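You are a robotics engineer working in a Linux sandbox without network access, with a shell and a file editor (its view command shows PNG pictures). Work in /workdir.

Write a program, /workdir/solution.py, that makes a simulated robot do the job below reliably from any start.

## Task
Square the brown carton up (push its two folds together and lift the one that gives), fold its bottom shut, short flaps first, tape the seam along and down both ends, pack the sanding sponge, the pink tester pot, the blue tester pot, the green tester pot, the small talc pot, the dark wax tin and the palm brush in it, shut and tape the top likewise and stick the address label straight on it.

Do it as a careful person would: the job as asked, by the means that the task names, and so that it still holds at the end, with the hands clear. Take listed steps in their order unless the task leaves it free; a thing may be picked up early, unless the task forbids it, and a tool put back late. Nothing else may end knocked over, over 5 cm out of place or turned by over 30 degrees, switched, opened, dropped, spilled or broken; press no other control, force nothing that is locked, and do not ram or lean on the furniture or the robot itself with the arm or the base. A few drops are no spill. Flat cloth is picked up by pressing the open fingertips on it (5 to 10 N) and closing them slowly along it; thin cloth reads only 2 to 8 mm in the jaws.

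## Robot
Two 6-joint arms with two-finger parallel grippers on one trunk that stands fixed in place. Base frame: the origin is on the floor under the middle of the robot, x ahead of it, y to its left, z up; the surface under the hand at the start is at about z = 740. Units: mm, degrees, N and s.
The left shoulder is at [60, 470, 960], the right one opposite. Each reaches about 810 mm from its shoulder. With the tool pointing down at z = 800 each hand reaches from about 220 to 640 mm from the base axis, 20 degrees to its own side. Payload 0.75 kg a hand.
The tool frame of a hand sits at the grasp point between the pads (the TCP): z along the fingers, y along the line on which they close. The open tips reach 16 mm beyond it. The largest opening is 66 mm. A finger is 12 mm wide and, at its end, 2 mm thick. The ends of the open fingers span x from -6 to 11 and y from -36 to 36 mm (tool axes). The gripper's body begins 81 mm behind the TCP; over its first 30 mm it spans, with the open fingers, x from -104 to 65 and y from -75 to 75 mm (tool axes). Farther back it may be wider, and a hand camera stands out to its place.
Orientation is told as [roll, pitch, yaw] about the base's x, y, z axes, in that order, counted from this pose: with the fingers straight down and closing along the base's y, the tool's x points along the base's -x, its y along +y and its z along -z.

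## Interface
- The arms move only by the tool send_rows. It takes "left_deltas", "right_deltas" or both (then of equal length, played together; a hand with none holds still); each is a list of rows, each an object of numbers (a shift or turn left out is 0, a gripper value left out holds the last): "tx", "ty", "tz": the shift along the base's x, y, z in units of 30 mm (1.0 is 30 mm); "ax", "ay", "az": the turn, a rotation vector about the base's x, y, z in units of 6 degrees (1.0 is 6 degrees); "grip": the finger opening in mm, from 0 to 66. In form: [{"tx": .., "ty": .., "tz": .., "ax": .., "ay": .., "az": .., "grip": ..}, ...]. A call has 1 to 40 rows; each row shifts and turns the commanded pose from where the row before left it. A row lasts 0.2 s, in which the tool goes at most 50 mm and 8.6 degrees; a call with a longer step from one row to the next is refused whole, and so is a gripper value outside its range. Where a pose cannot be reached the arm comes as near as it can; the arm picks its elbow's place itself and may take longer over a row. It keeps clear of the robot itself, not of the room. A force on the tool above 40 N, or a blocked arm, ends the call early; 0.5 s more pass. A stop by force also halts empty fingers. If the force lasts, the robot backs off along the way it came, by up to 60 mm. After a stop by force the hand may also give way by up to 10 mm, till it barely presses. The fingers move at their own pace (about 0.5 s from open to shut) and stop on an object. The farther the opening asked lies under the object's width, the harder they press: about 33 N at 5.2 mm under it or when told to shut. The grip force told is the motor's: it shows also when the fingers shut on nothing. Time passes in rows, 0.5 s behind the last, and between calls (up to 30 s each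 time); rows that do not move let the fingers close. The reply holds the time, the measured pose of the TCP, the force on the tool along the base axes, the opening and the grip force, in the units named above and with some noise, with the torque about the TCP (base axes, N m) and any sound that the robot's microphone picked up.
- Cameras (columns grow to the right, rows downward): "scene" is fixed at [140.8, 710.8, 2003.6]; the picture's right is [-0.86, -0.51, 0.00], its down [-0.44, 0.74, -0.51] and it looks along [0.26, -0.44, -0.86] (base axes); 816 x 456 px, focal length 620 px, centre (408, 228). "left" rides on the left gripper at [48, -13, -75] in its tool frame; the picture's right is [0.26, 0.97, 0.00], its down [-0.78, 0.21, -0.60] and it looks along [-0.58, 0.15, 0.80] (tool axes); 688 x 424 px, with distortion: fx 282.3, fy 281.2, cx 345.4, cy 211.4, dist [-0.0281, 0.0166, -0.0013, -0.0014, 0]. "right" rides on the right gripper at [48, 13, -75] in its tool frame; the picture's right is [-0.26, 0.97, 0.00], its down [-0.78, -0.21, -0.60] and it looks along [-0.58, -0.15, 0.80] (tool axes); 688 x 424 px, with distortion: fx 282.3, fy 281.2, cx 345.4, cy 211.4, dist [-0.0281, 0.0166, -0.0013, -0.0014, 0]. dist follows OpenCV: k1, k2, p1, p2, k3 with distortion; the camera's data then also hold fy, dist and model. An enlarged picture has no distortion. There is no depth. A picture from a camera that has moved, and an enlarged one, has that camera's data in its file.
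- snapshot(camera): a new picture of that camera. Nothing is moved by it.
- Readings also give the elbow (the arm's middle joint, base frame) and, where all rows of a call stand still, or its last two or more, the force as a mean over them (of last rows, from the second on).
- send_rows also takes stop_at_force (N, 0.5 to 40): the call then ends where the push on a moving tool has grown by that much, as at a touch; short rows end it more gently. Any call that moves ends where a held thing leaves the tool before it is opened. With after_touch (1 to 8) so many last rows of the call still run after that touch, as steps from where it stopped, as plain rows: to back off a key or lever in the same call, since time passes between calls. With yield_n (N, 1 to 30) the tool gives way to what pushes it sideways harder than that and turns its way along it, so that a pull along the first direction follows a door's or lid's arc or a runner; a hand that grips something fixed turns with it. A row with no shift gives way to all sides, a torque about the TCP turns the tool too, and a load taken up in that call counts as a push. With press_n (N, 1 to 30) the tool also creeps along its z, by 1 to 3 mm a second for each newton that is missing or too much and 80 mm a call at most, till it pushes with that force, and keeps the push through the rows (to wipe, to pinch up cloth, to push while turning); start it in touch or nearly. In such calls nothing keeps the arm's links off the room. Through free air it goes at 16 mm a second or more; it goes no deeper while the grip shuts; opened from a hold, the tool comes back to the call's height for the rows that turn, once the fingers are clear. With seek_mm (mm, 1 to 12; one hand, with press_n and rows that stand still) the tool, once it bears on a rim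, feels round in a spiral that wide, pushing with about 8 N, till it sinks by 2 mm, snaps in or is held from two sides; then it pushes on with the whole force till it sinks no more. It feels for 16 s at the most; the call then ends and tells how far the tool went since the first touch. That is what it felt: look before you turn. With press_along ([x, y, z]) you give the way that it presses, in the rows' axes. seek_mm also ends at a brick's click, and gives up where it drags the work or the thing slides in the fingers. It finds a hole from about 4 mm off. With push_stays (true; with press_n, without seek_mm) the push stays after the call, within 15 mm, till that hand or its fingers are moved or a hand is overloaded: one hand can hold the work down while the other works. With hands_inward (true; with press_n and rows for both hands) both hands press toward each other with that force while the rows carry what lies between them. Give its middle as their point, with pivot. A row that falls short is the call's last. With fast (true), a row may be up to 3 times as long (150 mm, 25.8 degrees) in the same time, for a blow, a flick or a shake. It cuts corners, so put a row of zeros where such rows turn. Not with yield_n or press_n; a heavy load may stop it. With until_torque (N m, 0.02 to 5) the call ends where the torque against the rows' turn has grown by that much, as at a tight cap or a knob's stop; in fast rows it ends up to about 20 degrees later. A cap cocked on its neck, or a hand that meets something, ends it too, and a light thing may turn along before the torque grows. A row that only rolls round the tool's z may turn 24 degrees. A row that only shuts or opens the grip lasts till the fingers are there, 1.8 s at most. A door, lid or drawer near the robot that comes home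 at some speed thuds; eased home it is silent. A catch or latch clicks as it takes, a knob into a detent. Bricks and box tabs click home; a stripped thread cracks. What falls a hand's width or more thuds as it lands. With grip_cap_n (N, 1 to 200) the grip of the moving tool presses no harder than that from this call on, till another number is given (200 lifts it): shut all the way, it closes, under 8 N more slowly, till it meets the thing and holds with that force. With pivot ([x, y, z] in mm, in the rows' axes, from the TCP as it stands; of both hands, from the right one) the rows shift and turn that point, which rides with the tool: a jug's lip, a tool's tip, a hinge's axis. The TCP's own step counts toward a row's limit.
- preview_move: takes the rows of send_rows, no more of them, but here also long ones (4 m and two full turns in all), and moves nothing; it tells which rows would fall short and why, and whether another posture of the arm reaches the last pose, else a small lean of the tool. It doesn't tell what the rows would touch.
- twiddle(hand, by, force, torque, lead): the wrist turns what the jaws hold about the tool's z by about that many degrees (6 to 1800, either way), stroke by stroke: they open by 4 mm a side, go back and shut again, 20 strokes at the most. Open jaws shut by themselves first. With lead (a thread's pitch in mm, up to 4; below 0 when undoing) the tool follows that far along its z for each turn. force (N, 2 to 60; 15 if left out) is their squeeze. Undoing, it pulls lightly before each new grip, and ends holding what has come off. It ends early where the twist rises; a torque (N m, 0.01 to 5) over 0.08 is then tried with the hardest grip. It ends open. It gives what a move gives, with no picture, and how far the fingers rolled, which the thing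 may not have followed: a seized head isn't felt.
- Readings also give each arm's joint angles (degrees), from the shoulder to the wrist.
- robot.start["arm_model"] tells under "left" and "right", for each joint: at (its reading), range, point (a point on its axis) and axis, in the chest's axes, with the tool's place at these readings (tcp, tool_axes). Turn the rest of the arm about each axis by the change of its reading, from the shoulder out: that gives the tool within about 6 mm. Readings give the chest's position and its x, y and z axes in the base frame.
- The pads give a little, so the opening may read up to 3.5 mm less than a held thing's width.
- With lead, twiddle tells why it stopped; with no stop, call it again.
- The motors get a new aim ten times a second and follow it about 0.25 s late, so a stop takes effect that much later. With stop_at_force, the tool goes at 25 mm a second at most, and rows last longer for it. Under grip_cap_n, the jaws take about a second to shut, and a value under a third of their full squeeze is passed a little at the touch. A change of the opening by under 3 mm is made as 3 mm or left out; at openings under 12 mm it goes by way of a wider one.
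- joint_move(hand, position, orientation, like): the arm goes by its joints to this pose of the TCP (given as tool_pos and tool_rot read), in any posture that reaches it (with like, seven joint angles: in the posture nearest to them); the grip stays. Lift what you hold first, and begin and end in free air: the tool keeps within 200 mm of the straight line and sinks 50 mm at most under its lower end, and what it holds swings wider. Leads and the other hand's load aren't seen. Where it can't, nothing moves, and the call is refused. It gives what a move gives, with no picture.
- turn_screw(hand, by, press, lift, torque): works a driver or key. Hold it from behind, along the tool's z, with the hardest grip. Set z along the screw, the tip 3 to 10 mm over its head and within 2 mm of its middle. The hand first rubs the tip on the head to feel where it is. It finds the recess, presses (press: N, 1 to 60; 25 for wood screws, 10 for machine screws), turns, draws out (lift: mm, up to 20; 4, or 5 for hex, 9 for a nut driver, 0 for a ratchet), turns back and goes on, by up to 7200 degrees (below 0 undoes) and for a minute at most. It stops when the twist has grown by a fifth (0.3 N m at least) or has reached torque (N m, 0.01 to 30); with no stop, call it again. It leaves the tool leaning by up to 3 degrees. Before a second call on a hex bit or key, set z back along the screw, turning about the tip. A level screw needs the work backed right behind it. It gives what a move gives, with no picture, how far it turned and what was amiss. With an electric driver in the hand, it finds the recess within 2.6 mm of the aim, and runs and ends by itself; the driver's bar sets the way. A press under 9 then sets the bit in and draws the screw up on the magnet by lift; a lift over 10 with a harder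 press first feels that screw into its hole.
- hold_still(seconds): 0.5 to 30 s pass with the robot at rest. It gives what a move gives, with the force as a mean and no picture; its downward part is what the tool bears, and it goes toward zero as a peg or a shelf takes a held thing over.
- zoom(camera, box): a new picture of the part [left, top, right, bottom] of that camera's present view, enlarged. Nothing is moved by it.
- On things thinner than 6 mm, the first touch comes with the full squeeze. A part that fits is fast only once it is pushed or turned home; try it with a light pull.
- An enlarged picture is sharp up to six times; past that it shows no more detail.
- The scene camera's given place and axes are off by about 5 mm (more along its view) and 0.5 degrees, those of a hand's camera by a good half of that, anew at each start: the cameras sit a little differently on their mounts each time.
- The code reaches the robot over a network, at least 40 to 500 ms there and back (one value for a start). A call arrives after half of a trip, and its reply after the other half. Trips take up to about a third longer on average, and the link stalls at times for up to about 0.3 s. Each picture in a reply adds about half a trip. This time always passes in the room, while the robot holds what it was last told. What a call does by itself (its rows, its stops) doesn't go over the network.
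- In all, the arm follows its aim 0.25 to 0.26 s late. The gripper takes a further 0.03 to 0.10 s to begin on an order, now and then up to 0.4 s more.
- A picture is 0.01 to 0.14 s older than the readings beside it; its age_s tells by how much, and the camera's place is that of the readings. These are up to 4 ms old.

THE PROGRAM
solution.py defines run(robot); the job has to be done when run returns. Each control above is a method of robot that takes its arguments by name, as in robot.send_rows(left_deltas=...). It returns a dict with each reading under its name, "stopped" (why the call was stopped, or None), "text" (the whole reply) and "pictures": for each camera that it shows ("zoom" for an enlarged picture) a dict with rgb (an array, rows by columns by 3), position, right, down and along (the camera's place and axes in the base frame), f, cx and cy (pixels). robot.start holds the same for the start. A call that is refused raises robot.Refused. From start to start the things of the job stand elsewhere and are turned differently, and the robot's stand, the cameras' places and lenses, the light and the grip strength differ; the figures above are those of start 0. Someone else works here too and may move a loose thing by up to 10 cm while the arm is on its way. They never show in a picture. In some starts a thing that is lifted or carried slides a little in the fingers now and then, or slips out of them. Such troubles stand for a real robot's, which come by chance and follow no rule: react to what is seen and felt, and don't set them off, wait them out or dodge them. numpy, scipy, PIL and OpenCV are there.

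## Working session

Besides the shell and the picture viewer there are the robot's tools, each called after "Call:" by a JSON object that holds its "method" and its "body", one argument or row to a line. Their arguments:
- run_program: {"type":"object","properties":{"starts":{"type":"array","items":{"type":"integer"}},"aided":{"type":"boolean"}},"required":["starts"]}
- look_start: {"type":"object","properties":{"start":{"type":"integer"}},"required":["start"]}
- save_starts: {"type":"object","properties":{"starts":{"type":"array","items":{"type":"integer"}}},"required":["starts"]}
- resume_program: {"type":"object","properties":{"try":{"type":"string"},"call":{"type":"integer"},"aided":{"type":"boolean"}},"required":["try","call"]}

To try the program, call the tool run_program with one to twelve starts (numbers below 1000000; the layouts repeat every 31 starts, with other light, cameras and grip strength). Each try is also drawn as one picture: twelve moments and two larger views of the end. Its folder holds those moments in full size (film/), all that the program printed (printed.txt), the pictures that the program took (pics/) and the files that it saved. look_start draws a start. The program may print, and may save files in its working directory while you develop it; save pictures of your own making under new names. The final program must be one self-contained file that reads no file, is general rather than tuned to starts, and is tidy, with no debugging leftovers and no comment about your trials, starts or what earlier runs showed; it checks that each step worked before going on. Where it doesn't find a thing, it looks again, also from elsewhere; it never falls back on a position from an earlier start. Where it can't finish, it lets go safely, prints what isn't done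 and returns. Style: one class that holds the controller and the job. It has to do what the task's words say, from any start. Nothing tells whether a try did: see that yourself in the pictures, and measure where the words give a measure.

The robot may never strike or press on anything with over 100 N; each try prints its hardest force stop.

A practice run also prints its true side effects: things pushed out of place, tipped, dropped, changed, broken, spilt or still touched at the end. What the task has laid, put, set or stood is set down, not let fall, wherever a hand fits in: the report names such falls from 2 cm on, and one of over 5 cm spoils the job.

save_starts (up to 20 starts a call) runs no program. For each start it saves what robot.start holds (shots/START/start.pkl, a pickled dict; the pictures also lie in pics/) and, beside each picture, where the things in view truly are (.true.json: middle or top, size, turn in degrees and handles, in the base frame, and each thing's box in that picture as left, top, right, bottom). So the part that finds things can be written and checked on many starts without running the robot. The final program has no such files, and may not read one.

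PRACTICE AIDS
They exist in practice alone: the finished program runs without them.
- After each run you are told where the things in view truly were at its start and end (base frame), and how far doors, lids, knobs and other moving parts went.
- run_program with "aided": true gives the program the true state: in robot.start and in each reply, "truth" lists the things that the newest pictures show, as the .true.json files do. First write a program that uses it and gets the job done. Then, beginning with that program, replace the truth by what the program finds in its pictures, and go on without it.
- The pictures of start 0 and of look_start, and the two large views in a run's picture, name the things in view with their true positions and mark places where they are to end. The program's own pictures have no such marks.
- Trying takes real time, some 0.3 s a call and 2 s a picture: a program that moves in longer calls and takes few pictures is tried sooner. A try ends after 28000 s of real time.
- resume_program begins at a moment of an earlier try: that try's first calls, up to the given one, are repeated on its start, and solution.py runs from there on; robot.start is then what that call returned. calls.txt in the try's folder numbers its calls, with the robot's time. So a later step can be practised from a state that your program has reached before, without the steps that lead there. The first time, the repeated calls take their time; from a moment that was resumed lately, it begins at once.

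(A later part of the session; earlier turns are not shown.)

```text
truly, at the start (base frame, mm): sanding sponge middle [512.0, 402.0, 752.0], turned -141.0 degrees; brown carton inside top [269.0, 94.0, 828.0], turned -83.0 degrees; pink tester pot middle [420.0, 455.0, 762.0], turned 82.0 degrees; blue tester pot middle [312.0, 289.0, 762.0], turned -4.0 degrees; green tester pot middle [352.0, 456.0, 762.0], turned -107.0 degrees; small talc pot middle [246.0, 490.0, 762.0], turned -108.0 degrees; dark wax tin middle [409.0, 298.0, 753.0], turned -128.0 degrees; palm brush middle [277.0, 366.0, 761.0], turned 101.0 degrees; address label middle [487.0, -414.0, 815.0], turned -87.0 degrees; brown carton back wall middle [338.0, -69.0, 752.0], turned to 178.0 degrees (shut 90.0, open 0.0); brown carton front bottom flap middle [220.0, 88.0, 742.0], turned to 0.0 degrees (shut 90.0, open 0.0); brown carton left wall middle [314.0, 135.0, 749.0], turned to 2.0 degrees (shut 90.0, open 0.0); brown carton back bottom flap middle [240.0, -81.0, 752.0], turned to 0.0 degrees (shut 90.0, open 0.0); brown carton left bottom flap middle [220.0, 123.0, 749.0], turned to 0.0 degrees (shut 90.0, open 0.0); brown carton front top flap middle [416.0, 112.0, 742.0], turned to 0.0 degrees (shut 90.0, open 0.0); brown carton left top flap middle [408.0, 146.0, 749.0], turned to 0.0 degrees (shut 90.0, open 0.0)
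truly, at the end (base frame, mm): brown carton middle [502.0, 34.0, 797.0], turned -31.0 degrees; address label middle [487.0, -414.0, 815.0], turned -87.0 degrees; brown carton front top flap middle [480.0, -3.0, 853.0], turned to 90.3 degrees (shut 90.0, open 0.0); red tape gun middle [354.0, 38.0, 990.0], turned -36.0 degrees; brown carton right top flap middle [526.0, -84.0, 848.0], turned to 91.1 degrees (shut 90.0, open 0.0); brown carton left top flap middle [394.0, 0.0, 848.0], turned to 91.0 degrees (shut 90.0, open 0.0); brown carton back top flap middle [440.0, -81.0, 853.0], turned to 90.1 degrees (shut 90.0, open 0.0); brown carton right wall middle [564.0, -105.0, 797.0], turned to 87.7 degrees (shut 90.0, open 0.0); brown carton left wall middle [356.0, 21.0, 797.0], turned to 87.7 degrees (shut 90.0, open 0.0); brown carton back wall middle [418.0, -118.0, 797.0], turned to 92.3 degrees (shut 90.0, open 0.0); carton leaflet middle [679.0, 226.0, 873.0], turned -90.0 degrees; label feeder middle [513.0, -413.0, 777.0], turned -87.0 degrees
truly, parts that move: brown carton back wall turns from 90 (shut) to 0 (open) degrees: 178 at the start, 45 to 178 on the way, 92.3 at the end; brown carton front bottom flap turns from 90 (shut) to 0 (open) degrees: 0 at the start, -14.7 to 90.4 on the way, 90.1 at the end; brown carton left wall turns from 90 (shut) to 0 (open) degrees: 2 at the start, 2 to 135 on the way, 87.7 at the end; brown carton back bottom flap turns from 90 (shut) to 0 (open) degrees: 0 at the start, -33 to 90.3 on the way, 90 at the end; brown carton left bottom flap turns from 90 (shut) to 0 (open) degrees: 0 at the start, -20.2 to 149.2 on the way, 89.8 at the end; brown carton front top flap turns from 90 (shut) to 0 (open) degrees: 0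 at the start, -38.4 to 90.3 on the way, 90.3 at the end; brown carton left top flap turns from 90 (shut) to 0 (open) degrees: 0 at the start, -48.1 to 148.1 on the way, 91 at the end; brown carton back top flap turns from 90 (shut) to 0 (open) degrees: 0 at the start, -35.1 to 90.4 on the way, 90.1 at the end
Trouble: the tape has not taken
Trouble: the tape has not taken
Trouble: the tape has not taken
WATCHDOG

start 12: the simulator could not run this start; take another

start 15: the program ran to its end; ended at 1528 s after 676 calls; force stops 2, the hardest at 47 N; side effects: none; picture: runs/086_start15/film.png
truly, at the start (base frame, mm): brown carton middle [407.0, 142.0, 742.0], turned -74.0 degrees; sanding sponge middle [554.0, 552.0, 752.0], turned 91.0 degrees; brown carton inside top [360.0, 128.0, 828.0], turned -74.0 degrees; pink tester pot middle [309.0, 329.0, 762.0], turned -132.0 degrees; blue tester pot middle [538.0, 374.0, 762.0], turned -96.0 degrees; green tester pot middle [447.0, 333.0, 762.0], turned 152.0 degrees; small talc pot middle [343.0, 461.0, 762.0], turned 30.0 degrees; dark wax tin middle [440.0, 421.0, 753.0], turned -58.0 degrees; palm brush middle [546.0, 442.0, 761.0], turned -111.0 degrees; address label middle [544.0, -372.0, 815.0], turned -92.0 degrees; brown carton front bottom flap middle [312.0, 115.0, 742.0], turned to 0.0 degrees (shut 90.0, open 0.0); brown carton back bottom flap middle [360.0, -49.0, 752.0], turned to 0.0 degrees (shut 90.0, open 0.0); brown carton left bottom flap middle [306.0, 149.0, 749.0], turned to 0.0 degrees (shut 90.0, open 0.0); brown carton back wall middle [455.0, -21.0, 752.0], turned to 178.0 degrees (shut 90.0, open 0.0); brown carton left wall middle [397.0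, 176.0, 749.0], turned to 2.0 degrees (shut 90.0, open 0.0); brown carton front top flap middle [502.0, 170.0, 742.0], turned to 0.0 degrees (shut 90.0, open 0.0)
truly, at the end (base frame, mm): brown carton middle [481.0, 80.0, 797.0], turned -29.0 degrees; address label middle [437.0, 3.0, 855.0], turned -121.0 degrees; cross rail middle [462.0, 624.0, 746.0], turned 0.0 degrees; rose apron middle [425.0, 790.0, 766.0], turned -90.0 degrees; cross rail middle [462.0, 680.0, 746.0], turned 0.0 degrees; rose apron middle [495.0, 790.0, 766.0], turned -90.0 degrees
truly, parts that move: brown carton front bottom flap turns from 90 (shut) to 0 (open) degrees: 0 at the start, -1.4 to 90.4 on the way, 90 at the end; brown carton back bottom flap turns from 90 (shut) to 0 (open) degrees: 0 at the start, -0.3 to 90.3 on the way, 90 at the end; brown carton left bottom flap turns from 90 (shut) to 0 (open) degrees: 0 at the start, -17.3 to 150.2 on the way, 89.7 at the end; brown carton back wall turns from 90 (shut) to 0 (open) degrees: 178 at the start, 45 to 178 on the way, 92.3 at the end; brown carton left wall turns from 90 (shut) to 0 (open) degrees: 2 at the start, 2 to 135 on the way, 87.7 at the end; brown carton front top flap turns from 90 (shut) to 0 (open) degrees: 0 at the start, -42.2 to 90.4 on the way, 90.2 at the end; brown carton left top flap turns from 90 (shut) to 0 (open) degrees: 0 at the start, -44.4 to 147.3 on the way, 89.9 at the end; brown carton right bottom flap turns from 90 (shut) to 0 (open) degrees: -0 at the start, -20 to 148.9 on the way, 89.8 at the end
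Trouble: the tape has not taken

start 31: the program ran to its end; ended at 1428 s after 709 calls; force stops 0; side effects: none; picture: runs/086_start31/film.png
truly, at the start (base frame, mm): brown carton middle [466.0, 40.0, 742.0], turned -84.0 degrees; sanding sponge middle [517.0, 231.0, 752.0], turned -39.0 degrees; brown carton inside top [417.0, 35.0, 828.0], turned -84.0 degrees; pink tester pot middle [483.0, 456.0, 762.0], turned 118.0 degrees; blue tester pot middle [331.0, 322.0, 762.0], turned 44.0 degrees; green tester pot middle [592.0, 429.0, 762.0], turned -174.0 degrees; small talc pot middle [499.0, 344.0, 762.0], turned -23.0 degrees; dark wax tin middle [393.0, 428.0, 753.0], turned -122.0 degrees; palm brush middle [426.0, 249.0, 761.0], turned -180.0 degrees; address label middle [571.0, -461.0, 815.0], turned -91.0 degrees; brown carton left bottom flap middle [368.0, 64.0, 749.0], turned to 0.0 degrees (shut 90.0, open 0.0); brown carton front bottom flap middle [368.0, 29.0, 742.0], turned to 0.0 degrees (shut 90.0, open 0.0); brown carton back bottom flap middle [387.0, -140.0, 752.0], turned to 0.0 degrees (shut 90.0, open 0.0); brown carton left wall middle [462.0, 75.0, 749.0], turned to 2.0 degrees (shut 90.0, open 0.0); brown carton back wall middle [486.0, -129.0, 752.0], turned to 178.0 degrees (shut 90.0, open 0.0); brown carton left top flap middle [557.0, 86.0, 749.0], turned to 0.0 degrees (shut 90.0, open 0.0)
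truly, at the end (base frame, mm): brown carton middle [485.0, 22.0, 797.0], turned -29.0 degrees; address label middle [446.0, -58.0, 855.0], turned -120.0 degrees; rose apron middle [475.0, 690.0, 766.0], turned -90.0 degrees; cross rail middle [512.0, 580.0, 746.0], turned 0.0 degrees; drying board middle [512.0, 690.0, 747.0], turned -90.0 degrees; cross rail middle [512.0, 524.0, 746.0], turned 0.0 degrees
truly, parts that move: brown carton left bottom flap turns from 90 (shut) to 0 (open) degrees: 0 at the start, -17.5 to 149.7 on the way, 89.7 at the end; brown carton front bottom flap turns from 90 (shut) to 0 (open) degrees: 0 at the start, -1.4 to 90.4 on the way, 90 at the end; brown carton back bottom flap turns from 90 (shut) to 0 (open) degrees: 0 at the start, -1.5 to 90.4 on the way, 90 at the end; brown carton left wall turns from 90 (shut) to 0 (open) degrees: 2 at the start, 2 to 135 on the way, 87.7 at the end; brown carton back wall turns from 90 (shut) to 0 (open) degrees: 178 at the start, 45 to 178 on the way, 92.3 at the end; brown carton left top flap turns from 90 (shut) to 0 (open) degrees: 0 at the start, -47.9 to 148.2 on the way, 90.3 at the end; brown carton front top flap turns from 90 (shut) to 0 (open) degrees: 0 at the start, -36.7 to 90.3 on the way, 90.3 at the end; brown carton right wall turns from 90 (shut) to 0 (open) degrees: 2 at the start, 2 to 135 on the way, 87.7 at the end
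Trouble: the tape has not taken

start 34: the program did not end by itself; ended at 1722 s after 826 calls; force stops 0; side effects: kit label is still touched; picture: runs/086_start34/film.png
truly, at the start (base frame, mm): brown carton middle [418.0, 109.0, 742.0], turned -86.0 degrees; sanding sponge middle [488.0, 319.0, 752.0], turned -6.0 degrees; brown carton inside top [369.0, 105.0, 828.0], turned -86.0 degrees; pink tester pot middle [323.0, 517.0, 762.0], turned 64.0 degrees; blue tester pot middle [363.0, 295.0, 762.0], turned 177.0 degrees; green tester pot middle [240.0, 81.0, 762.0], turned 88.0 degrees; small talc pot middle [275.0, 312.0, 762.0], turned -33.0 degrees; dark wax tin middle [331.0, 414.0, 753.0], turned -13.0 degrees; palm brush middle [534.0, 477.0, 761.0], turned 103.0 degrees; address label middle [471.0, -411.0, 815.0], turned -90.0 degrees; brown carton back bottom flap middle [333.0, -68.0, 752.0], turned to 0.0 degrees (shut 90.0, open 0.0); brown carton front bottom flap middle [320.0, 102.0, 742.0], turned to 0.0 degrees (shut 90.0, open 0.0); brown carton left bottom flap middle [321.0, 137.0, 749.0], turned to 0.0 degrees (shut 90.0, open 0.0); brown carton back wall middle [431.0, -60.0, 752.0], turned to 178.0 degrees (shut 90.0, open 0.0); brown carton left wall middle [415.0, 144.0, 749.0], turned to 2.0 degrees (shut 90.0, open 0.0); brown carton back top flap middle [530.0, -52.0, 752.0], turned to 0.0 degrees (shut 90.0, open 0.0)
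truly, at the end (base frame, mm): brown carton middle [496.0, 34.0, 797.0], turned -33.0 degrees; address label middle [449.0, -42.0, 856.0], turned -123.0 degrees; brown carton left top flap middle [387.0, 3.0, 849.0], turned to 90.0 degrees (shut 90.0, open 0.0); brown carton front top flap middle [473.0, -2.0, 853.0], turned to 90.2 degrees (shut 90.0, open 0.0); brown carton back top flap middle [432.0, -79.0, 853.0], turned to 90.1 degrees (shut 90.0, open 0.0); brown carton left wall middle [350.0, 25.0, 797.0], turned to 87.7 degrees (shut 90.0, open 0.0); brown carton back wall middle [408.0, -115.0, 797.0], turned to 92.3 degrees (shut 90.0, open 0.0); brown carton right wall middle [555.0, -106.0, 797.0], turned to 87.7 degrees (shut 90.0, open 0.0); brown carton left bottom flap middle [387.0, 3.0, 745.0], turned to 89.7 degrees (shut 90.0, open 0.0); brown carton front bottom flap middle [473.0, -2.0, 742.0], turned to 90.0 degrees (shut 90.0, open 0.0); red tape gun middle [427.0, -290.0, 769.0], turned -2.0 degrees; label feeder middle [497.0, -411.0, 777.0], turned -90.0 degrees; carton leaflet middle [679.0, 275.0, 873.0], turned -91.0 degrees
truly, parts that move: brown carton back bottom flap turns from 90 (shut) to 0 (open) degrees: 0 at the start, -25.1 to 90.4 on the way, 90 at the end; brown carton front bottom flap turns from 90 (shut) to 0 (open) degrees: 0 at the start, -23.1 to 90.4 on the way, 90 at the end; brown carton left bottom flap turns from 90 (shut) to 0 (open) degrees: 0 at the start, -19.9 to 147.9 on the way, 89.7 at the end; brown carton back wall turns from 90 (shut) to 0 (open) degrees: 178 at the start, 45 to 178 on the way, 92.3 at the end; brown carton left wall turns from 90 (shut) to 0 (open) degrees: 2 at the start, 2 to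 135 on the way, 87.7 at the end; brown carton back top flap turns from 90 (shut) to 0 (open) degrees: 0 at the start, -34.8 to 90.4 on the way, 90.1 at the end; brown carton left top flap turns from 90 (shut) to 0 (open) degrees: 0 at the start, -47.5 to 147.5 on the way, 90 at the end; brown carton right bottom flap turns from 90 (shut) to 0 (open) degrees: -0 at the start, -19.1 to 154.3 on the way, 89.7 at the end
Trouble: a short flap has caught on a long one
Trouble: the tape has not taken
Trouble: the tape has not taken
WATCHDOG

start 35: the program did not end by itself; ended at 1706 s after 812 calls; force stops 0; side effects: kit gun is still touched; picture: runs/086_start35/film.png
truly, at the start (base frame, mm): brown carton middle [345.0, 36.0, 742.0], turned -75.0 degrees; sanding sponge middle [475.0, 435.0, 752.0], turned 151.0 degrees; brown carton inside top [297.0, 23.0, 828.0], turned -75.0 degrees; pink tester pot middle [547.0, 264.0, 762.0], turned -83.0 degrees; blue tester pot middle [547.0, 151.0, 762.0], turned 158.0 degrees; green tester pot middle [325.0, 410.0, 762.0], turned -167.0 degrees; small talc pot middle [248.0, 285.0, 762.0], turned 22.0 degrees; dark wax tin middle [356.0, 255.0, 753.0], turned -67.0 degrees; palm brush middle [450.0, 240.0, 761.0], turned -112.0 degrees; address label middle [444.0, -463.0, 815.0], turned -89.0 degrees; brown carton left wall middle [335.0, 70.0, 749.0], turned to 2.0 degrees (shut 90.0, open 0.0); brown carton left bottom flap middle [244.0, 44.0, 749.0], turned to 0.0 degrees (shut 90.0, open 0.0); brown carton left top flap middle [427.0, 95.0, 749.0], turned to 0.0 degrees (shut 90.0, open 0.0); brown carton front bottom flap middle [249.0, 10.0, 742.0], turned to 0.0 degrees (shut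 90.0, open 0.0); brown carton front top flap middle [440.0, 62.0, 742.0], turned to 0.0 degrees (shut 90.0, open 0.0); brown carton back wall middle [390.0, -128.0, 752.0], turned to 178.0 degrees (shut 90.0, open 0.0)
truly, at the end (base frame, mm): brown carton middle [491.0, 7.0, 797.0], turned -35.0 degrees; address label middle [444.0, -66.0, 855.0], turned -126.0 degrees; red tape gun middle [410.0, -329.0, 770.0], turned 2.0 degrees; brown carton left top flap middle [380.0, -19.0, 849.0], turned to 90.0 degrees (shut 90.0, open 0.0); brown carton front top flap middle [466.0, -28.0, 853.0], turned to 90.2 degrees (shut 90.0, open 0.0); brown carton back top flap middle [421.0, -103.0, 853.0], turned to 90.2 degrees (shut 90.0, open 0.0); brown carton left wall middle [344.0, 4.0, 797.0], turned to 87.7 degrees (shut 90.0, open 0.0); label feeder middle [470.0, -462.0, 777.0], turned -89.0 degrees; brown carton right top flap middle [507.0, -112.0, 849.0], turned to 90.8 degrees (shut 90.0, open 0.0); brown carton back wall middle [396.0, -139.0, 797.0], turned to 92.3 degrees (shut 90.0, open 0.0); brown carton back bottom flap middle [421.0, -103.0, 742.0], turned to 90.0 degrees (shut 90.0, open 0.0); brown carton right wall middle [543.0, -136.0, 797.0], turned to 87.7 degrees (shut 90.0, open 0.0); carton leaflet middle [689.0, 190.0, 873.0], turned -90.0 degrees
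truly, parts that move: brown carton left wall turns from 90 (shut) to 0 (open) degrees: 2 at the start, 2 to 135 on the way, 87.7 at the end; brown carton left bottom flap turns from 90 (shut) to 0 (open) degrees: 0 at the start, -18 to 150.3 on the way, 89.7 at the end; brown carton left top flap turns from 90 (shut) to 0 (open) degrees: 0 at the start, -48.6 to 146.8 on the way, 90 at the end; brown carton front bottom flap turns from 90 (shut) to 0 (open) degrees: 0 at the start, -1.4 to 90.4 on the way, 90 at the end; brown carton front top flap turns from 90 (shut) to 0 (open) degrees: 0 at the start, -36.4 to 90.3 on the way, 90.2 at the end; brown carton back wall turns from 90 (shut) to 0 (open) degrees: 178 at the start, 45 to 178 on the way, 92.3 at the end; brown carton back bottom flap turns from 90 (shut) to 0 (open) degrees: 0 at the start, -0.7 to 90.3 on the way, 90 at the end; brown carton right bottom flap turns from 90 (shut) to 0 (open) degrees: -0 at the start, -19.6 to 149.2 on the way, 89.7 at the end
Trouble: the tape has not taken
Trouble: the tape has not taken
WATCHDOG

start 40: the program ran to its end; ended at 429 s after 271 calls; force stops 1, the hardest at 40 N; side effects: none; picture: runs/086_start40/film.png
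truly, at the start (base frame, mm): brown carton middle [427.0, 141.0, 742.0], turned -87.0 degrees; sanding sponge middle [427.0, 377.0, 752.0], turned 69.0 degrees; brown carton inside top [377.0, 139.0, 828.0], turned -87.0 degrees; pink tester pot middle [332.0, 340.0, 762.0], turned -96.0 degrees; blue tester pot middle [435.0, 478.0, 762.0], turned 137.0 degrees; green tester pot middle [331.0, 558.0, 762.0], turned 155.0 degrees; small talc pot middle [517.0, 519.0, 762.0], turned -69.0 degrees; dark wax tin middle [302.0, 414.0, 753.0], turned -56.0 degrees; palm brush middle [270.0, 278.0, 761.0], turned 70.0 degrees; address label middle [518.0, -369.0, 815.0], turned -87.0 degrees; brown carton back bottom flap middle [337.0, -34.0, 752.0], turned to 0.0 degrees (shut 90.0, open 0.0); brown carton front bottom flap middle [328.0, 136.0, 742.0], turned to 0.0 degrees (shut 90.0, open 0.0); brown carton back wall middle [436.0, -28.0, 752.0], turned to 178.0 degrees (shut 90.0, open 0.0); brown carton left bottom flap middle [330.0, 171.0, 749.0], turned to 0.0 degrees (shut 90.0, open 0.0); brown carton left wall middle [425.0, 176.0, 749.0], turned to 2.0 degrees (shut 90.0, open 0.0); brown carton back top flap middle [534.0, -23.0, 752.0], turned to 0.0 degrees (shut 90.0, open 0.0)
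truly, at the end (base frame, mm): brown carton middle [393.0, -12.0, 890.0], turned -104.0 degrees; sanding sponge middle [432.0, 381.0, 752.0], turned 162.0 degrees; brown carton inside top [476.0, -18.0, 947.0], turned -104.0 degrees; pink tester pot middle [332.0, 340.0, 762.0], turned -96.0 degrees; blue tester pot middle [435.0, 478.0, 762.0], turned 137.0 degrees; green tester pot middle [331.0, 558.0, 762.0], turned 155.0 degrees; small talc pot middle [517.0, 519.0, 762.0], turned -69.0 degrees; dark wax tin middle [302.0, 414.0, 753.0], turned -56.0 degrees; palm brush middle [409.0, 570.0, 761.0], turned 69.0 degrees; address label middle [518.0, -369.0, 815.0], turned -87.0 degrees; rose apron middle [355.0, 790.0, 766.0], turned -90.0 degrees; cross rail middle [462.0, 624.0, 746.0], turned 0.0 degrees; cross rail middle [462.0, 680.0, 746.0], turned 0.0 degrees; rose apron middle [425.0, 790.0, 766.0], turned -90.0 degrees; rose apron middle [495.0, 790.0, 766.0], turned -90.0 degrees; drying board middle [462.0, 790.0, 747.0], turned -90.0 degrees
truly, parts that move: brown carton back bottom flap turns from 90 (shut) to 0 (open) degrees: 0 at the start, 0 to 28.4 on the way, 20.9 at the end; brown carton front bottom flap turns from 90 (shut) to 0 (open) degrees: 0 at the start, -3.3 to 2.4 on the way, -1.4 at the end; brown carton back wall turns from 90 (shut) to 0 (open) degrees: 178 at the start, 45 to 178 on the way, 100.2 at the end; brown carton left bottom flap turns from 90 (shut) to 0 (open) degrees: 0 at the start, -16.2 to 8.3 on the way, -1 at the end; brown carton left wall turns from 90 (shut) to 0 (open) degrees: 2 at the start, 2 to 135 on the way, 93.9 at the end; brown carton back top flap turns from 90 (shut) to 0 (open) degrees: 0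 at the start, 0 to 0 on the way, 0 at the end; brown carton front top flap turns from 90 (shut) to 0 (open) degrees: 0 at the start, -76.2 to 0 on the way, -76.2 at the end; brown carton left top flap turns from 90 (shut) to 0 (open) degrees: 0 at the start, 0 to 0 on the way, 0 at the end
Trouble: the carton is not to be seen
Trouble: the carton is not to be seen
Trouble: the carton is not to be seen
Trouble: the carton is not to be seen
Trouble: the carton is not to be seen
Not done: crease the bottom's short flaps; shut an

start 44: the program ran to its end; ended at 1328 s after 752 calls; force stops 13, the hardest at 40 N; side effects: kit gun on the floor; picture: runs/086_start44/film.png
truly, at the start (base frame, mm): brown carton middle [497.0, 155.0, 742.0], turned -90.0 degrees; sanding sponge middle [635.0, 355.0, 752.0], turned -87.0 degrees; brown carton inside top [447.0, 155.0, 828.0], turned -90.0 degrees; pink tester pot middle [465.0, 517.0, 762.0], turned -90.0 degrees; blue tester pot middle [392.0, 321.0, 762.0], turned -49.0 degrees; green tester pot middle [542.0, 340.0, 762.0], turned -78.0 degrees; small talc pot middle [397.0, 482.0, 762.0], turned 75.0 degrees; dark wax tin middle [477.0, 430.0, 753.0], turned -98.0 degrees; palm brush middle [585.0, 459.0, 761.0], turned -68.0 degrees; address label middle [572.0, -360.0, 815.0], turned -90.0 degrees; brown carton back bottom flap middle [398.0, -15.0, 752.0], turned to 0.0 degrees (shut 90.0, open 0.0); brown carton front bottom flap middle [398.0, 155.0, 742.0], turned to 0.0 degrees (shut 90.0, open 0.0); brown carton left bottom flap middle [402.0, 190.0, 749.0], turned to 0.0 degrees (shut 90.0, open 0.0); brown carton back wall middle [497.0, -15.0, 752.0], turned to 178.0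 degrees (shut 90.0, open 0.0); brown carton left wall middle [497.0, 190.0, 749.0], turned to 2.0 degrees (shut 90.0, open 0.0); brown carton back top flap middle [596.0, -15.0, 752.0], turned to 0.0 degrees (shut 90.0, open 0.0)
truly, at the end (base frame, mm): brown carton middle [498.0, 61.0, 797.0], turned -32.0 degrees; address label middle [572.0, -360.0, 815.0], turned -90.0 degrees; brown carton left top flap middle [388.0, 29.0, 848.0], turned to 91.0 degrees (shut 90.0, open 0.0); brown carton back top flap middle [433.0, -53.0, 853.0], turned to 90.0 degrees (shut 90.0, open 0.0); brown carton front top flap middle [475.0, 24.0, 853.0], turned to 90.3 degrees (shut 90.0, open 0.0); brown carton left wall middle [351.0, 51.0, 797.0], turned to 87.7 degrees (shut 90.0, open 0.0); brown carton right top flap middle [520.0, -58.0, 848.0], turned to 91.5 degrees (shut 90.0, open 0.0); brown carton back wall middle [410.0, -89.0, 797.0], turned to 92.3 degrees (shut 90.0, open 0.0); brown carton right wall middle [557.0, -80.0, 797.0], turned to 87.7 degrees (shut 90.0, open 0.0)
truly, parts that move: brown carton back bottom flap turns from 90 (shut) to 0 (open) degrees: 0 at the start, -1.5 to 90.4 on the way, 90 at the end; brown carton front bottom flap turns from 90 (shut) to 0 (open) degrees: 0 at the start, -1.4 to 90.4 on the way, 90 at the end; brown carton left bottom flap turns from 90 (shut) to 0 (open) degrees: 0 at the start, -19.8 to 149.5 on the way, 89.7 at the end; brown carton back wall turns from 90 (shut) to 0 (open) degrees: 178 at the start, 45 to 178 on the way, 92.3 at the end; brown carton left wall turns from 90 (shut) to 0 (open) degrees: 2 at the start, 2 to 135 on the way, 87.7 at the end; brown carton back top flap turns from 90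 (shut) to 0 (open) degrees: 0 at the start, -34.7 to 90.4 on the way, 90 at the end; brown carton left top flap turns from 90 (shut) to 0 (open) degrees: 0 at the start, -46.3 to 149.3 on the way, 91 at the end; brown carton right wall turns from 90 (shut) to 0 (open) degrees: 2 at the start, 2 to 135 on the way, 87.7 at the end
Trouble: the blue tester pot is not in the hand
Trouble: the tape has not taken
Trouble: the tape has not taken
Trouble: stopped in row 6 (right hand): the force
Trouble: an arm has not got there
Trouble: an arm has not got there

start 50: the program ran to its end; ended at 243 s after 151 calls; force stops 0; side effects: none; picture: runs/086_start50/film.png
truly, at the start (base frame, mm): brown carton middle [278.0, 81.0, 742.0], turned -74.0 degrees; sanding sponge middle [485.0, 250.0, 752.0], turned -97.0 degrees; brown carton inside top [230.0, 68.0, 828.0], turned -74.0 degrees; pink tester pot middle [224.0, 267.0, 762.0], turned 93.0 degrees; blue tester pot middle [309.0, 405.0, 762.0], turned 76.0 degrees; green tester pot middle [542.0, -65.0, 762.0], turned -38.0 degrees; small talc pot middle [223.0, 360.0, 762.0], turned -171.0 degrees; dark wax tin middle [324.0, 304.0, 753.0], turned 54.0 degrees; palm brush middle [411.0, 349.0, 761.0], turned -129.0 degrees; address label middle [401.0, -413.0, 815.0], turned -95.0 degrees; brown carton back top flap middle [420.0, -54.0, 752.0], turned to 0.0 degrees (shut 90.0, open 0.0); brown carton back wall middle [326.0, -82.0, 752.0], turned to 178.0 degrees (shut 90.0, open 0.0); brown carton front top flap middle [373.0, 109.0, 742.0], turned to 0.0 degrees (shut 90.0, open 0.0); brown carton left top flap middle [359.0, 142.0, 749.0], turned to 0.0 degrees (shut 90.0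, open 0.0); brown carton left wall middle [268.0, 115.0, 749.0], turned to 2.0 degrees (shut 90.0, open 0.0); brown carton back bottom flap middle [231.0, -109.0, 752.0], turned to 0.0 degrees (shut 90.0, open 0.0)
truly, at the end (base frame, mm): brown carton middle [278.0, 81.0, 742.0], turned -74.0 degrees; sanding sponge middle [409.0, 471.0, 752.0], turned -95.0 degrees; brown carton inside top [230.0, 68.0, 828.0], turned -74.0 degrees; pink tester pot middle [224.0, 267.0, 762.0], turned 93.0 degrees; blue tester pot middle [309.0, 405.0, 762.0], turned 76.0 degrees; green tester pot middle [542.0, -65.0, 762.0], turned -38.0 degrees; small talc pot middle [223.0, 360.0, 762.0], turned -171.0 degrees; dark wax tin middle [324.0, 304.0, 753.0], turned 54.0 degrees; palm brush middle [411.0, 349.0, 761.0], turned -129.0 degrees; address label middle [401.0, -413.0, 815.0], turned -95.0 degrees; rose apron middle [255.0, 740.0, 766.0], turned -90.0 degrees; rose apron middle [325.0, 740.0, 766.0], turned -90.0 degrees; cross rail middle [362.0, 630.0, 746.0], turned 0.0 degrees; cross rail middle [362.0, 574.0, 746.0], turned 0.0 degrees; rose apron middle [395.0, 740.0, 766.0], turned -90.0 degrees; drying board middle [362.0, 740.0, 747.0], turned -90.0 degrees
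truly, parts that move: brown carton back top flap turns from 90 (shut) to 0 (open) degrees: 0 at the start, 0 to 0 on the way, 0 at the end; brown carton back wall turns from 90 (shut) to 0 (open) degrees: 178 at the start, 178 to 178 on the way, 178 at the end; brown carton front top flap turns from 90 (shut) to 0 (open) degrees: 0 at the start, 0 to 0 on the way, 0 at the end; brown carton left top flap turns from 90 (shut) to 0 (open) degrees: 0 at the start, 0 to 0 on the way, 0 at the end; brown carton left wall turns from 90 (shut) to 0 (open) degrees: 2 at the start, 2 to 2 on the way, 2 at the end; brown carton back bottom flap turns from 90 (shut) to 0 (open) degrees: 0 at the start, 0 to 0 on the way, 0 at the end; brown carton left bottom flap turns from 90 (shut) to 0 (open) degrees: 0 at the start, 0 to 0 on the way, 0 at the end; brown carton front bottom flap turns from 90 (shut) to 0 (open) degrees: 0 at the start, 0 to 0 on the way, 0 at the end
Trouble: the green tester pot is not in the hand
Trouble: the green tester pot is out of reach
Trouble: the green tester pot is out of reach
Trouble: the green tester pot is out of reach
Trouble: the green tester pot is out of reach
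Not done: square the carton up; stand it bottom up
```

```bash
cd /workdir; wc -l src/*.py; cat dev/lg.sh; cat src/q_tape.py
```

```text
   181 src/a_geometry.py
   163 src/b_poses.py
   238 src/c_vision.py
   185 src/d_find.py
   269 src/m_motion.py
   217 src/n_look.py
    69 src/o_plan.py
   318 src/p_fold.py
   197 src/q_tape.py
    35 src/r_turn.py
   168 src/s_pack.py
    95 src/t_label.py
    54 src/u_job.py
  2189 total
#!/bin/bash
# lg.sh run start [from-step]
awk -v s="=== ${3:-0} " 'index($0,s){p=1} p' runs/$1_start$2/log.txt | grep -v '~ heard: rip' | grep -E '^ *[0-9]+ ' | sed -e 's/the commanded pose is now.*\[/[/; s/<run_path>.Mishap://; s/(the readings are.*//; s/\.\]/]/g; s/\. / /g; s/  */ /g; s/\[ /[/g' | cut -c1-190

    # ---- Taping ----

    def hold_gun(self, hold):
        self.gun_hold = place, frame = hold
        self.lever["right"] = -frame.T @ place
        self.load["right"] = (GUN_WEIGHT[0], frame.T @ (GUN_WEIGHT[1] - place))
        self.carried["right"] = [gun_balls(hold)]

    def grasp_gun(self, hold, widest):
        """Closes the right hand on the lying gun's handle."""
        def over(back, up):
            return {"right": on_gun(self.gun.place - back * heading(self.gun.yaw) + up * EZ, about_z(self.gun.yaw), hold)}

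        self.swing(over(25, 125), {"right": 46})
        seen = fit_gun([self.view("right"), self.view("scene", self.blocks["roll"][0], 200)], self.blocks["roll"][0], self.gun.yaw)
        self.dev_found('tape gun', seen)
        if seen.score > 0.18 and norm(seen.place - self.gun.place) < 20:
            self.note_gun(seen)
        else:
            self.find_gun(self.blocks["roll"][0])
            self.swing(over(25, 125), {"right": 46})
        self.move(over(12, 62), step=15)
        self.settle("right")
        self.move(over(12, 25), over(3, 8), step=10)
        self.settle("right")
        self.move(over(0, 1), step=4)
        self.grip(right=0)
        self.dev_rep('gun', 'right')
        if not 10 < self.gap("right") < widest:
            raise Mishap("the hand has missed the gun's handle")

    def slide_gun(self, place, yaw):
        """Slides the lying gun to another place, with the hand upright."""
        self.grasp_gun(GUN_SLIDE, 36)
        pose = on_gun(place + EZ, about_z(yaw), GUN_SLIDE)
        self.move({"right": shifted(self.planned("right"), 3 * EZ)}, {"right": shifted(pose, 3 * EZ)}, step=8)
        self.settle("right")
        self.move({"right": pose}, step=4)
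        self.grip(right=46)
        self.note_gun(Found(place, yaw, self.gun.score))
        self.shift(right=120 * EZ - 15 * EX)

    def lay_gun_ready(self):
        """Slides a gun that has gone astray, or lies too near to the robot's body, to where the hand can take it aslant."""
        place, yaw, _ = self.gun_home
        place = place + max(GUN_NEAREST + 10 - place[0], 0) * EX
        if self.gun.place[0] < GUN_NEAREST or norm(self.gun.place - place) > 30 or abs(wrap(self.gun.yaw - yaw)) > 10:
            self.slide_gun(place, yaw)

    def put_gun_back(self):
        self.find_gun(self.blocks["roll"][0])
        if norm(self.gun.place - self.gun_home.place) > 20 or abs(wrap(self.gun.yaw - self.gun_home.yaw)) > 12:
            self.slide_gun(*self.gun_home[:2])

    def take_gun(self):
        self.grasp_gun(gun_grip(self.gun_slant), 26)
        self.gun_rest, self.set_down = self.planned("right"), self.return_gun
        self.hold_gun(gun_grip(self.gun_slant))
        del self.blocks["roll"], self.blocks["gun"]
        self.move({"right": shifted(self.gun_rest, 30 * EZ)}, {"right": shifted(self.gun_rest, 150 * EZ - 30 * EY)}, step=15)

    def return_gun(self):
        """Lays the gun down where it was taken or, if it has slipped out, sees where it has got to."""
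        if self.gap("right") < 8:
            self.unburden()
            return self.find_gun(self.blocks["roll"][0])
        self.swing({"right": shifted(self.gun_rest, 150 * EZ - 30 * EY)})
        self.move({"right": shifted(self.gun_rest, 35 * EZ)})
        self.settle("right")
        self.move({"right": shifted(self.gun_rest, 2 * EZ)}, step=4)
        self.unburden()
        self.move({"right": self.planned("right")}, rest=2)
        self.grip(right=46)
        self.shift(12, right=30 * EZ - 6 * EX)
        self.shift(right=120 * EZ)

    def gauge_gun(self):
        """Measures how the gun sits in the hand."""
        (tip, tool), (place, frame) = self.pose("right"), self.gun_hold
        views = [self.view(hand) for hand in HANDS] + [self.view("scene", tip, 200)]

        def hold(p):
            return place + p[:3], turn(p[3:]) @ frame

        def stage(p):
            body = tool @ hold(p)[1].T
            return [Sight(view, gun_solids(tip - body @ hold(p)[0], body), brownness) for view in views]

        values, shares = fit(stage, np.zeros(6), [3, 1, 3, 1.5, 6, 1.5], (14, 10, 6, 3, 3))
        self.dev_gauge(views, values, shares)
        self.hold_gun(hold(values))
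        self.dev_gun('gauged')

    def gun_at(self, along, up, lean, inward=0.0, down=0.0, aside=0.0, twist=0.0):
        """The way that puts the roller there, from the middle of the carton's top, pushing along the seam and down."""
        u, v = level_axes(self.carton.yaw)
        roller = self.carton.rim + along * u + (aside + 0.3 * down) * v + (up + 3.5) * EZ
        tip, tool = on_gun(roller, gun_axes(-u, lean), self.gun_hold)
        return {"right": (tip, tool @ about_z(-twist), inward * u - down * EZ)}

    def tape_far_end(self):
        """Starts the strip on the far end and draws it up over the edge; tells whether it has taken there."""
        at, depth = self.gun_at, 52.0
        self.swing(at(END_WALL + 36, 20, 14, aside=-60))
        self.move(at(END_WALL + 28, -40, 10))
        self.settle("right")
        self.gauge_gun()
        self.move(at(END_WALL + 15, -depth, 6), step=6)
        self.settle("right")
        self.move(at(END_WALL, -depth, 4), at(END_WALL, -depth, 4, -7), step=5, rest=2)
        face = END_WALL - self.bear("right", 16)
        landing = (END_WALL + face) / 2 - 27
        self.dev_gun('press')
        self.move(at(face, -36, 4, -7), step=5)
        self.sounds.clear()
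        self.move(at(face, -12, 4, -7), at(face, 0, 4, -5), at(face, 12, 4, -2), at(face - 3, 24, 4), at(landing, 27, 4), step=5)
        self.settle("right")
        taken = "rip" in self.sounds
        self.dev_gun('above')
        self.move(at(landing, 18, 4, 0, 2), at(landing - 2, ROLLER, 4, -1, 8), step=4, rest=1)
        self.move(at(landing - 10, ROLLER, 5, -1, 16), at(50, ROLLER, 10, -1, 16), step=8, rest=2)
        self.dev_gun('50')
        return taken

    def tape_seam(self, raised):
        """Moves the left hand out of the gun's way and runs the gun along the seam and off the near edge."""
        u, v = level_axes(self.carton.yaw)
        steady = (self.carton.rim + 3.5 * EZ + 60 * v + 10 * u, tilted(-u, v, 20, 35, 1))
        self.move({"left": self.planned("left")})
        self.shift(left=25 * EZ)
        self.move({"left": shifted(steady, 20 * EZ - 30 * u)}, grips={"left": 0})
        self.move({"left": shifted(steady, 20 * EZ)}, {"left": steady}, {"left": (*steady, -22 * EZ)}, step=6, rest=2)
        at, up = self.gun_at, ROLLER + raised
        self.move(at(0, up, 20, -1, 13), at(-95, up, 48, -1, 12), step=8, rest=2)
        self.move(at(-115, up, 51, -1, 13), at(-130, up, 52, 0, 13), at(-END_WALL - 10, up, 53, 0, 13), step=4, rest=1)

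    def tape_near_end(self, raised):
        """Runs the gun down the near end and cuts the strip; tells whether it has taken there.

        The gun turns in the fingers as it meets the wall, which shows in their gap; the wrist twists ahead to keep it square.
        """
        at, face, twist, high, low = self.gun_at, -END_WALL - 3, 0.0, raised - 12, raised - 56
        for _ in range(2):
            self.move(at(face - 6, high, 60, twist=twist), step=4)
            self.settle("right", tries=1)
            self.dev_gun('ready')
            free, twist = self.gap("right"), twist + 7
            for face in face + 4 * np.arange(5):
                self.move(at(face, high, 60, 4, twist=twist), step=4, rest=1)
                if self.gap("right") > free + 0.7:
                    break
            self.dev_gun(f'push {face + END_WALL}')
            heard, twist = len(self.sounds), twist + 6
            self.move(at(face, (high + low) / 2, 58, 4, twist=twist - 3), at(face, low, 55, 4, twist=twist), step=4, rest=1)
            low -= np.clip((self.pose("right")[0] - self.planned("right")[0])[2], 0, 12)
            self.move(at(face, low, 55, 5, twist=twist + 1), step=4, rest=1)
            self.dev_gun('down')
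            taken = "rip" in self.sounds[heard:] and "snap" not in self.sounds
            if taken or "snap" in self.sounds:
                break
            self.move(at(face - 6, low, 55, twist=twist), step=4)
        self.move(at(face, low, 55, 4, twist=twist), step=4)
        self.move(*(at(face - out, low, lean, 4, twist=twist) for out, lean in ((0, 46), (3, 36), (8, 27))), step=5, rest=2)
        self.move(at(-END_WALL - 35, low + 10, 36, twist=twist / 2), step=8)
        self.move(at(-END_WALL - 35, 45, 25), step=12)
        self.dev_gun('off')
        return taken and self.sounds[-1] == "snap"

    def tape(self):
        """Runs the gun up the far end, along the seam and down the near end; tells whether the strip sounded whole."""
        begun = self.tape_far_end()
        tip, tool = self.pose("right")
        raised = np.clip((tip + tool @ self.lever["right"] - self.carton.rim)[2] - ROLLER, 0, 12)
        self.tape_seam(raised)
        ended = self.tape_near_end(raised)
        self.move({"left": self.planned("left")})
        self.shift(left=90 * EZ + 120 * EY)
        self.move(self.gun_at(-60, 60, 10, aside=-60), step=15)
        return begun and ended and self.sounds.count("rip") >= 6

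    def seal(self):
        """Shuts the long flaps and tapes them."""
        if not self.taped:
            if min(self.carton.folds[:2]) < 55:
                self.tuck_short_flaps()
            self.lay_gun_ready()
            self.shut_long_flaps()
            self.take_gun()
            self.taped = self.tape()
            self.return_gun()
        self.dev_log('taped', self.taped, self.sounds)
        views = self.find_carton(*({"folds": np.array([90, 90, *longs], float)} for longs in ((50, 50), (50, 90), (90, 50))))
        self.dev_log('tape seen', tape_seen(views, self.carton))
        whole, self.taped = self.taped, False
        if not whole or min(self.carton.folds[2:]) < 70 or np.any(tape_seen(views, self.carton) < 0.04):
            raise Mishap("the tape has not taken")
```

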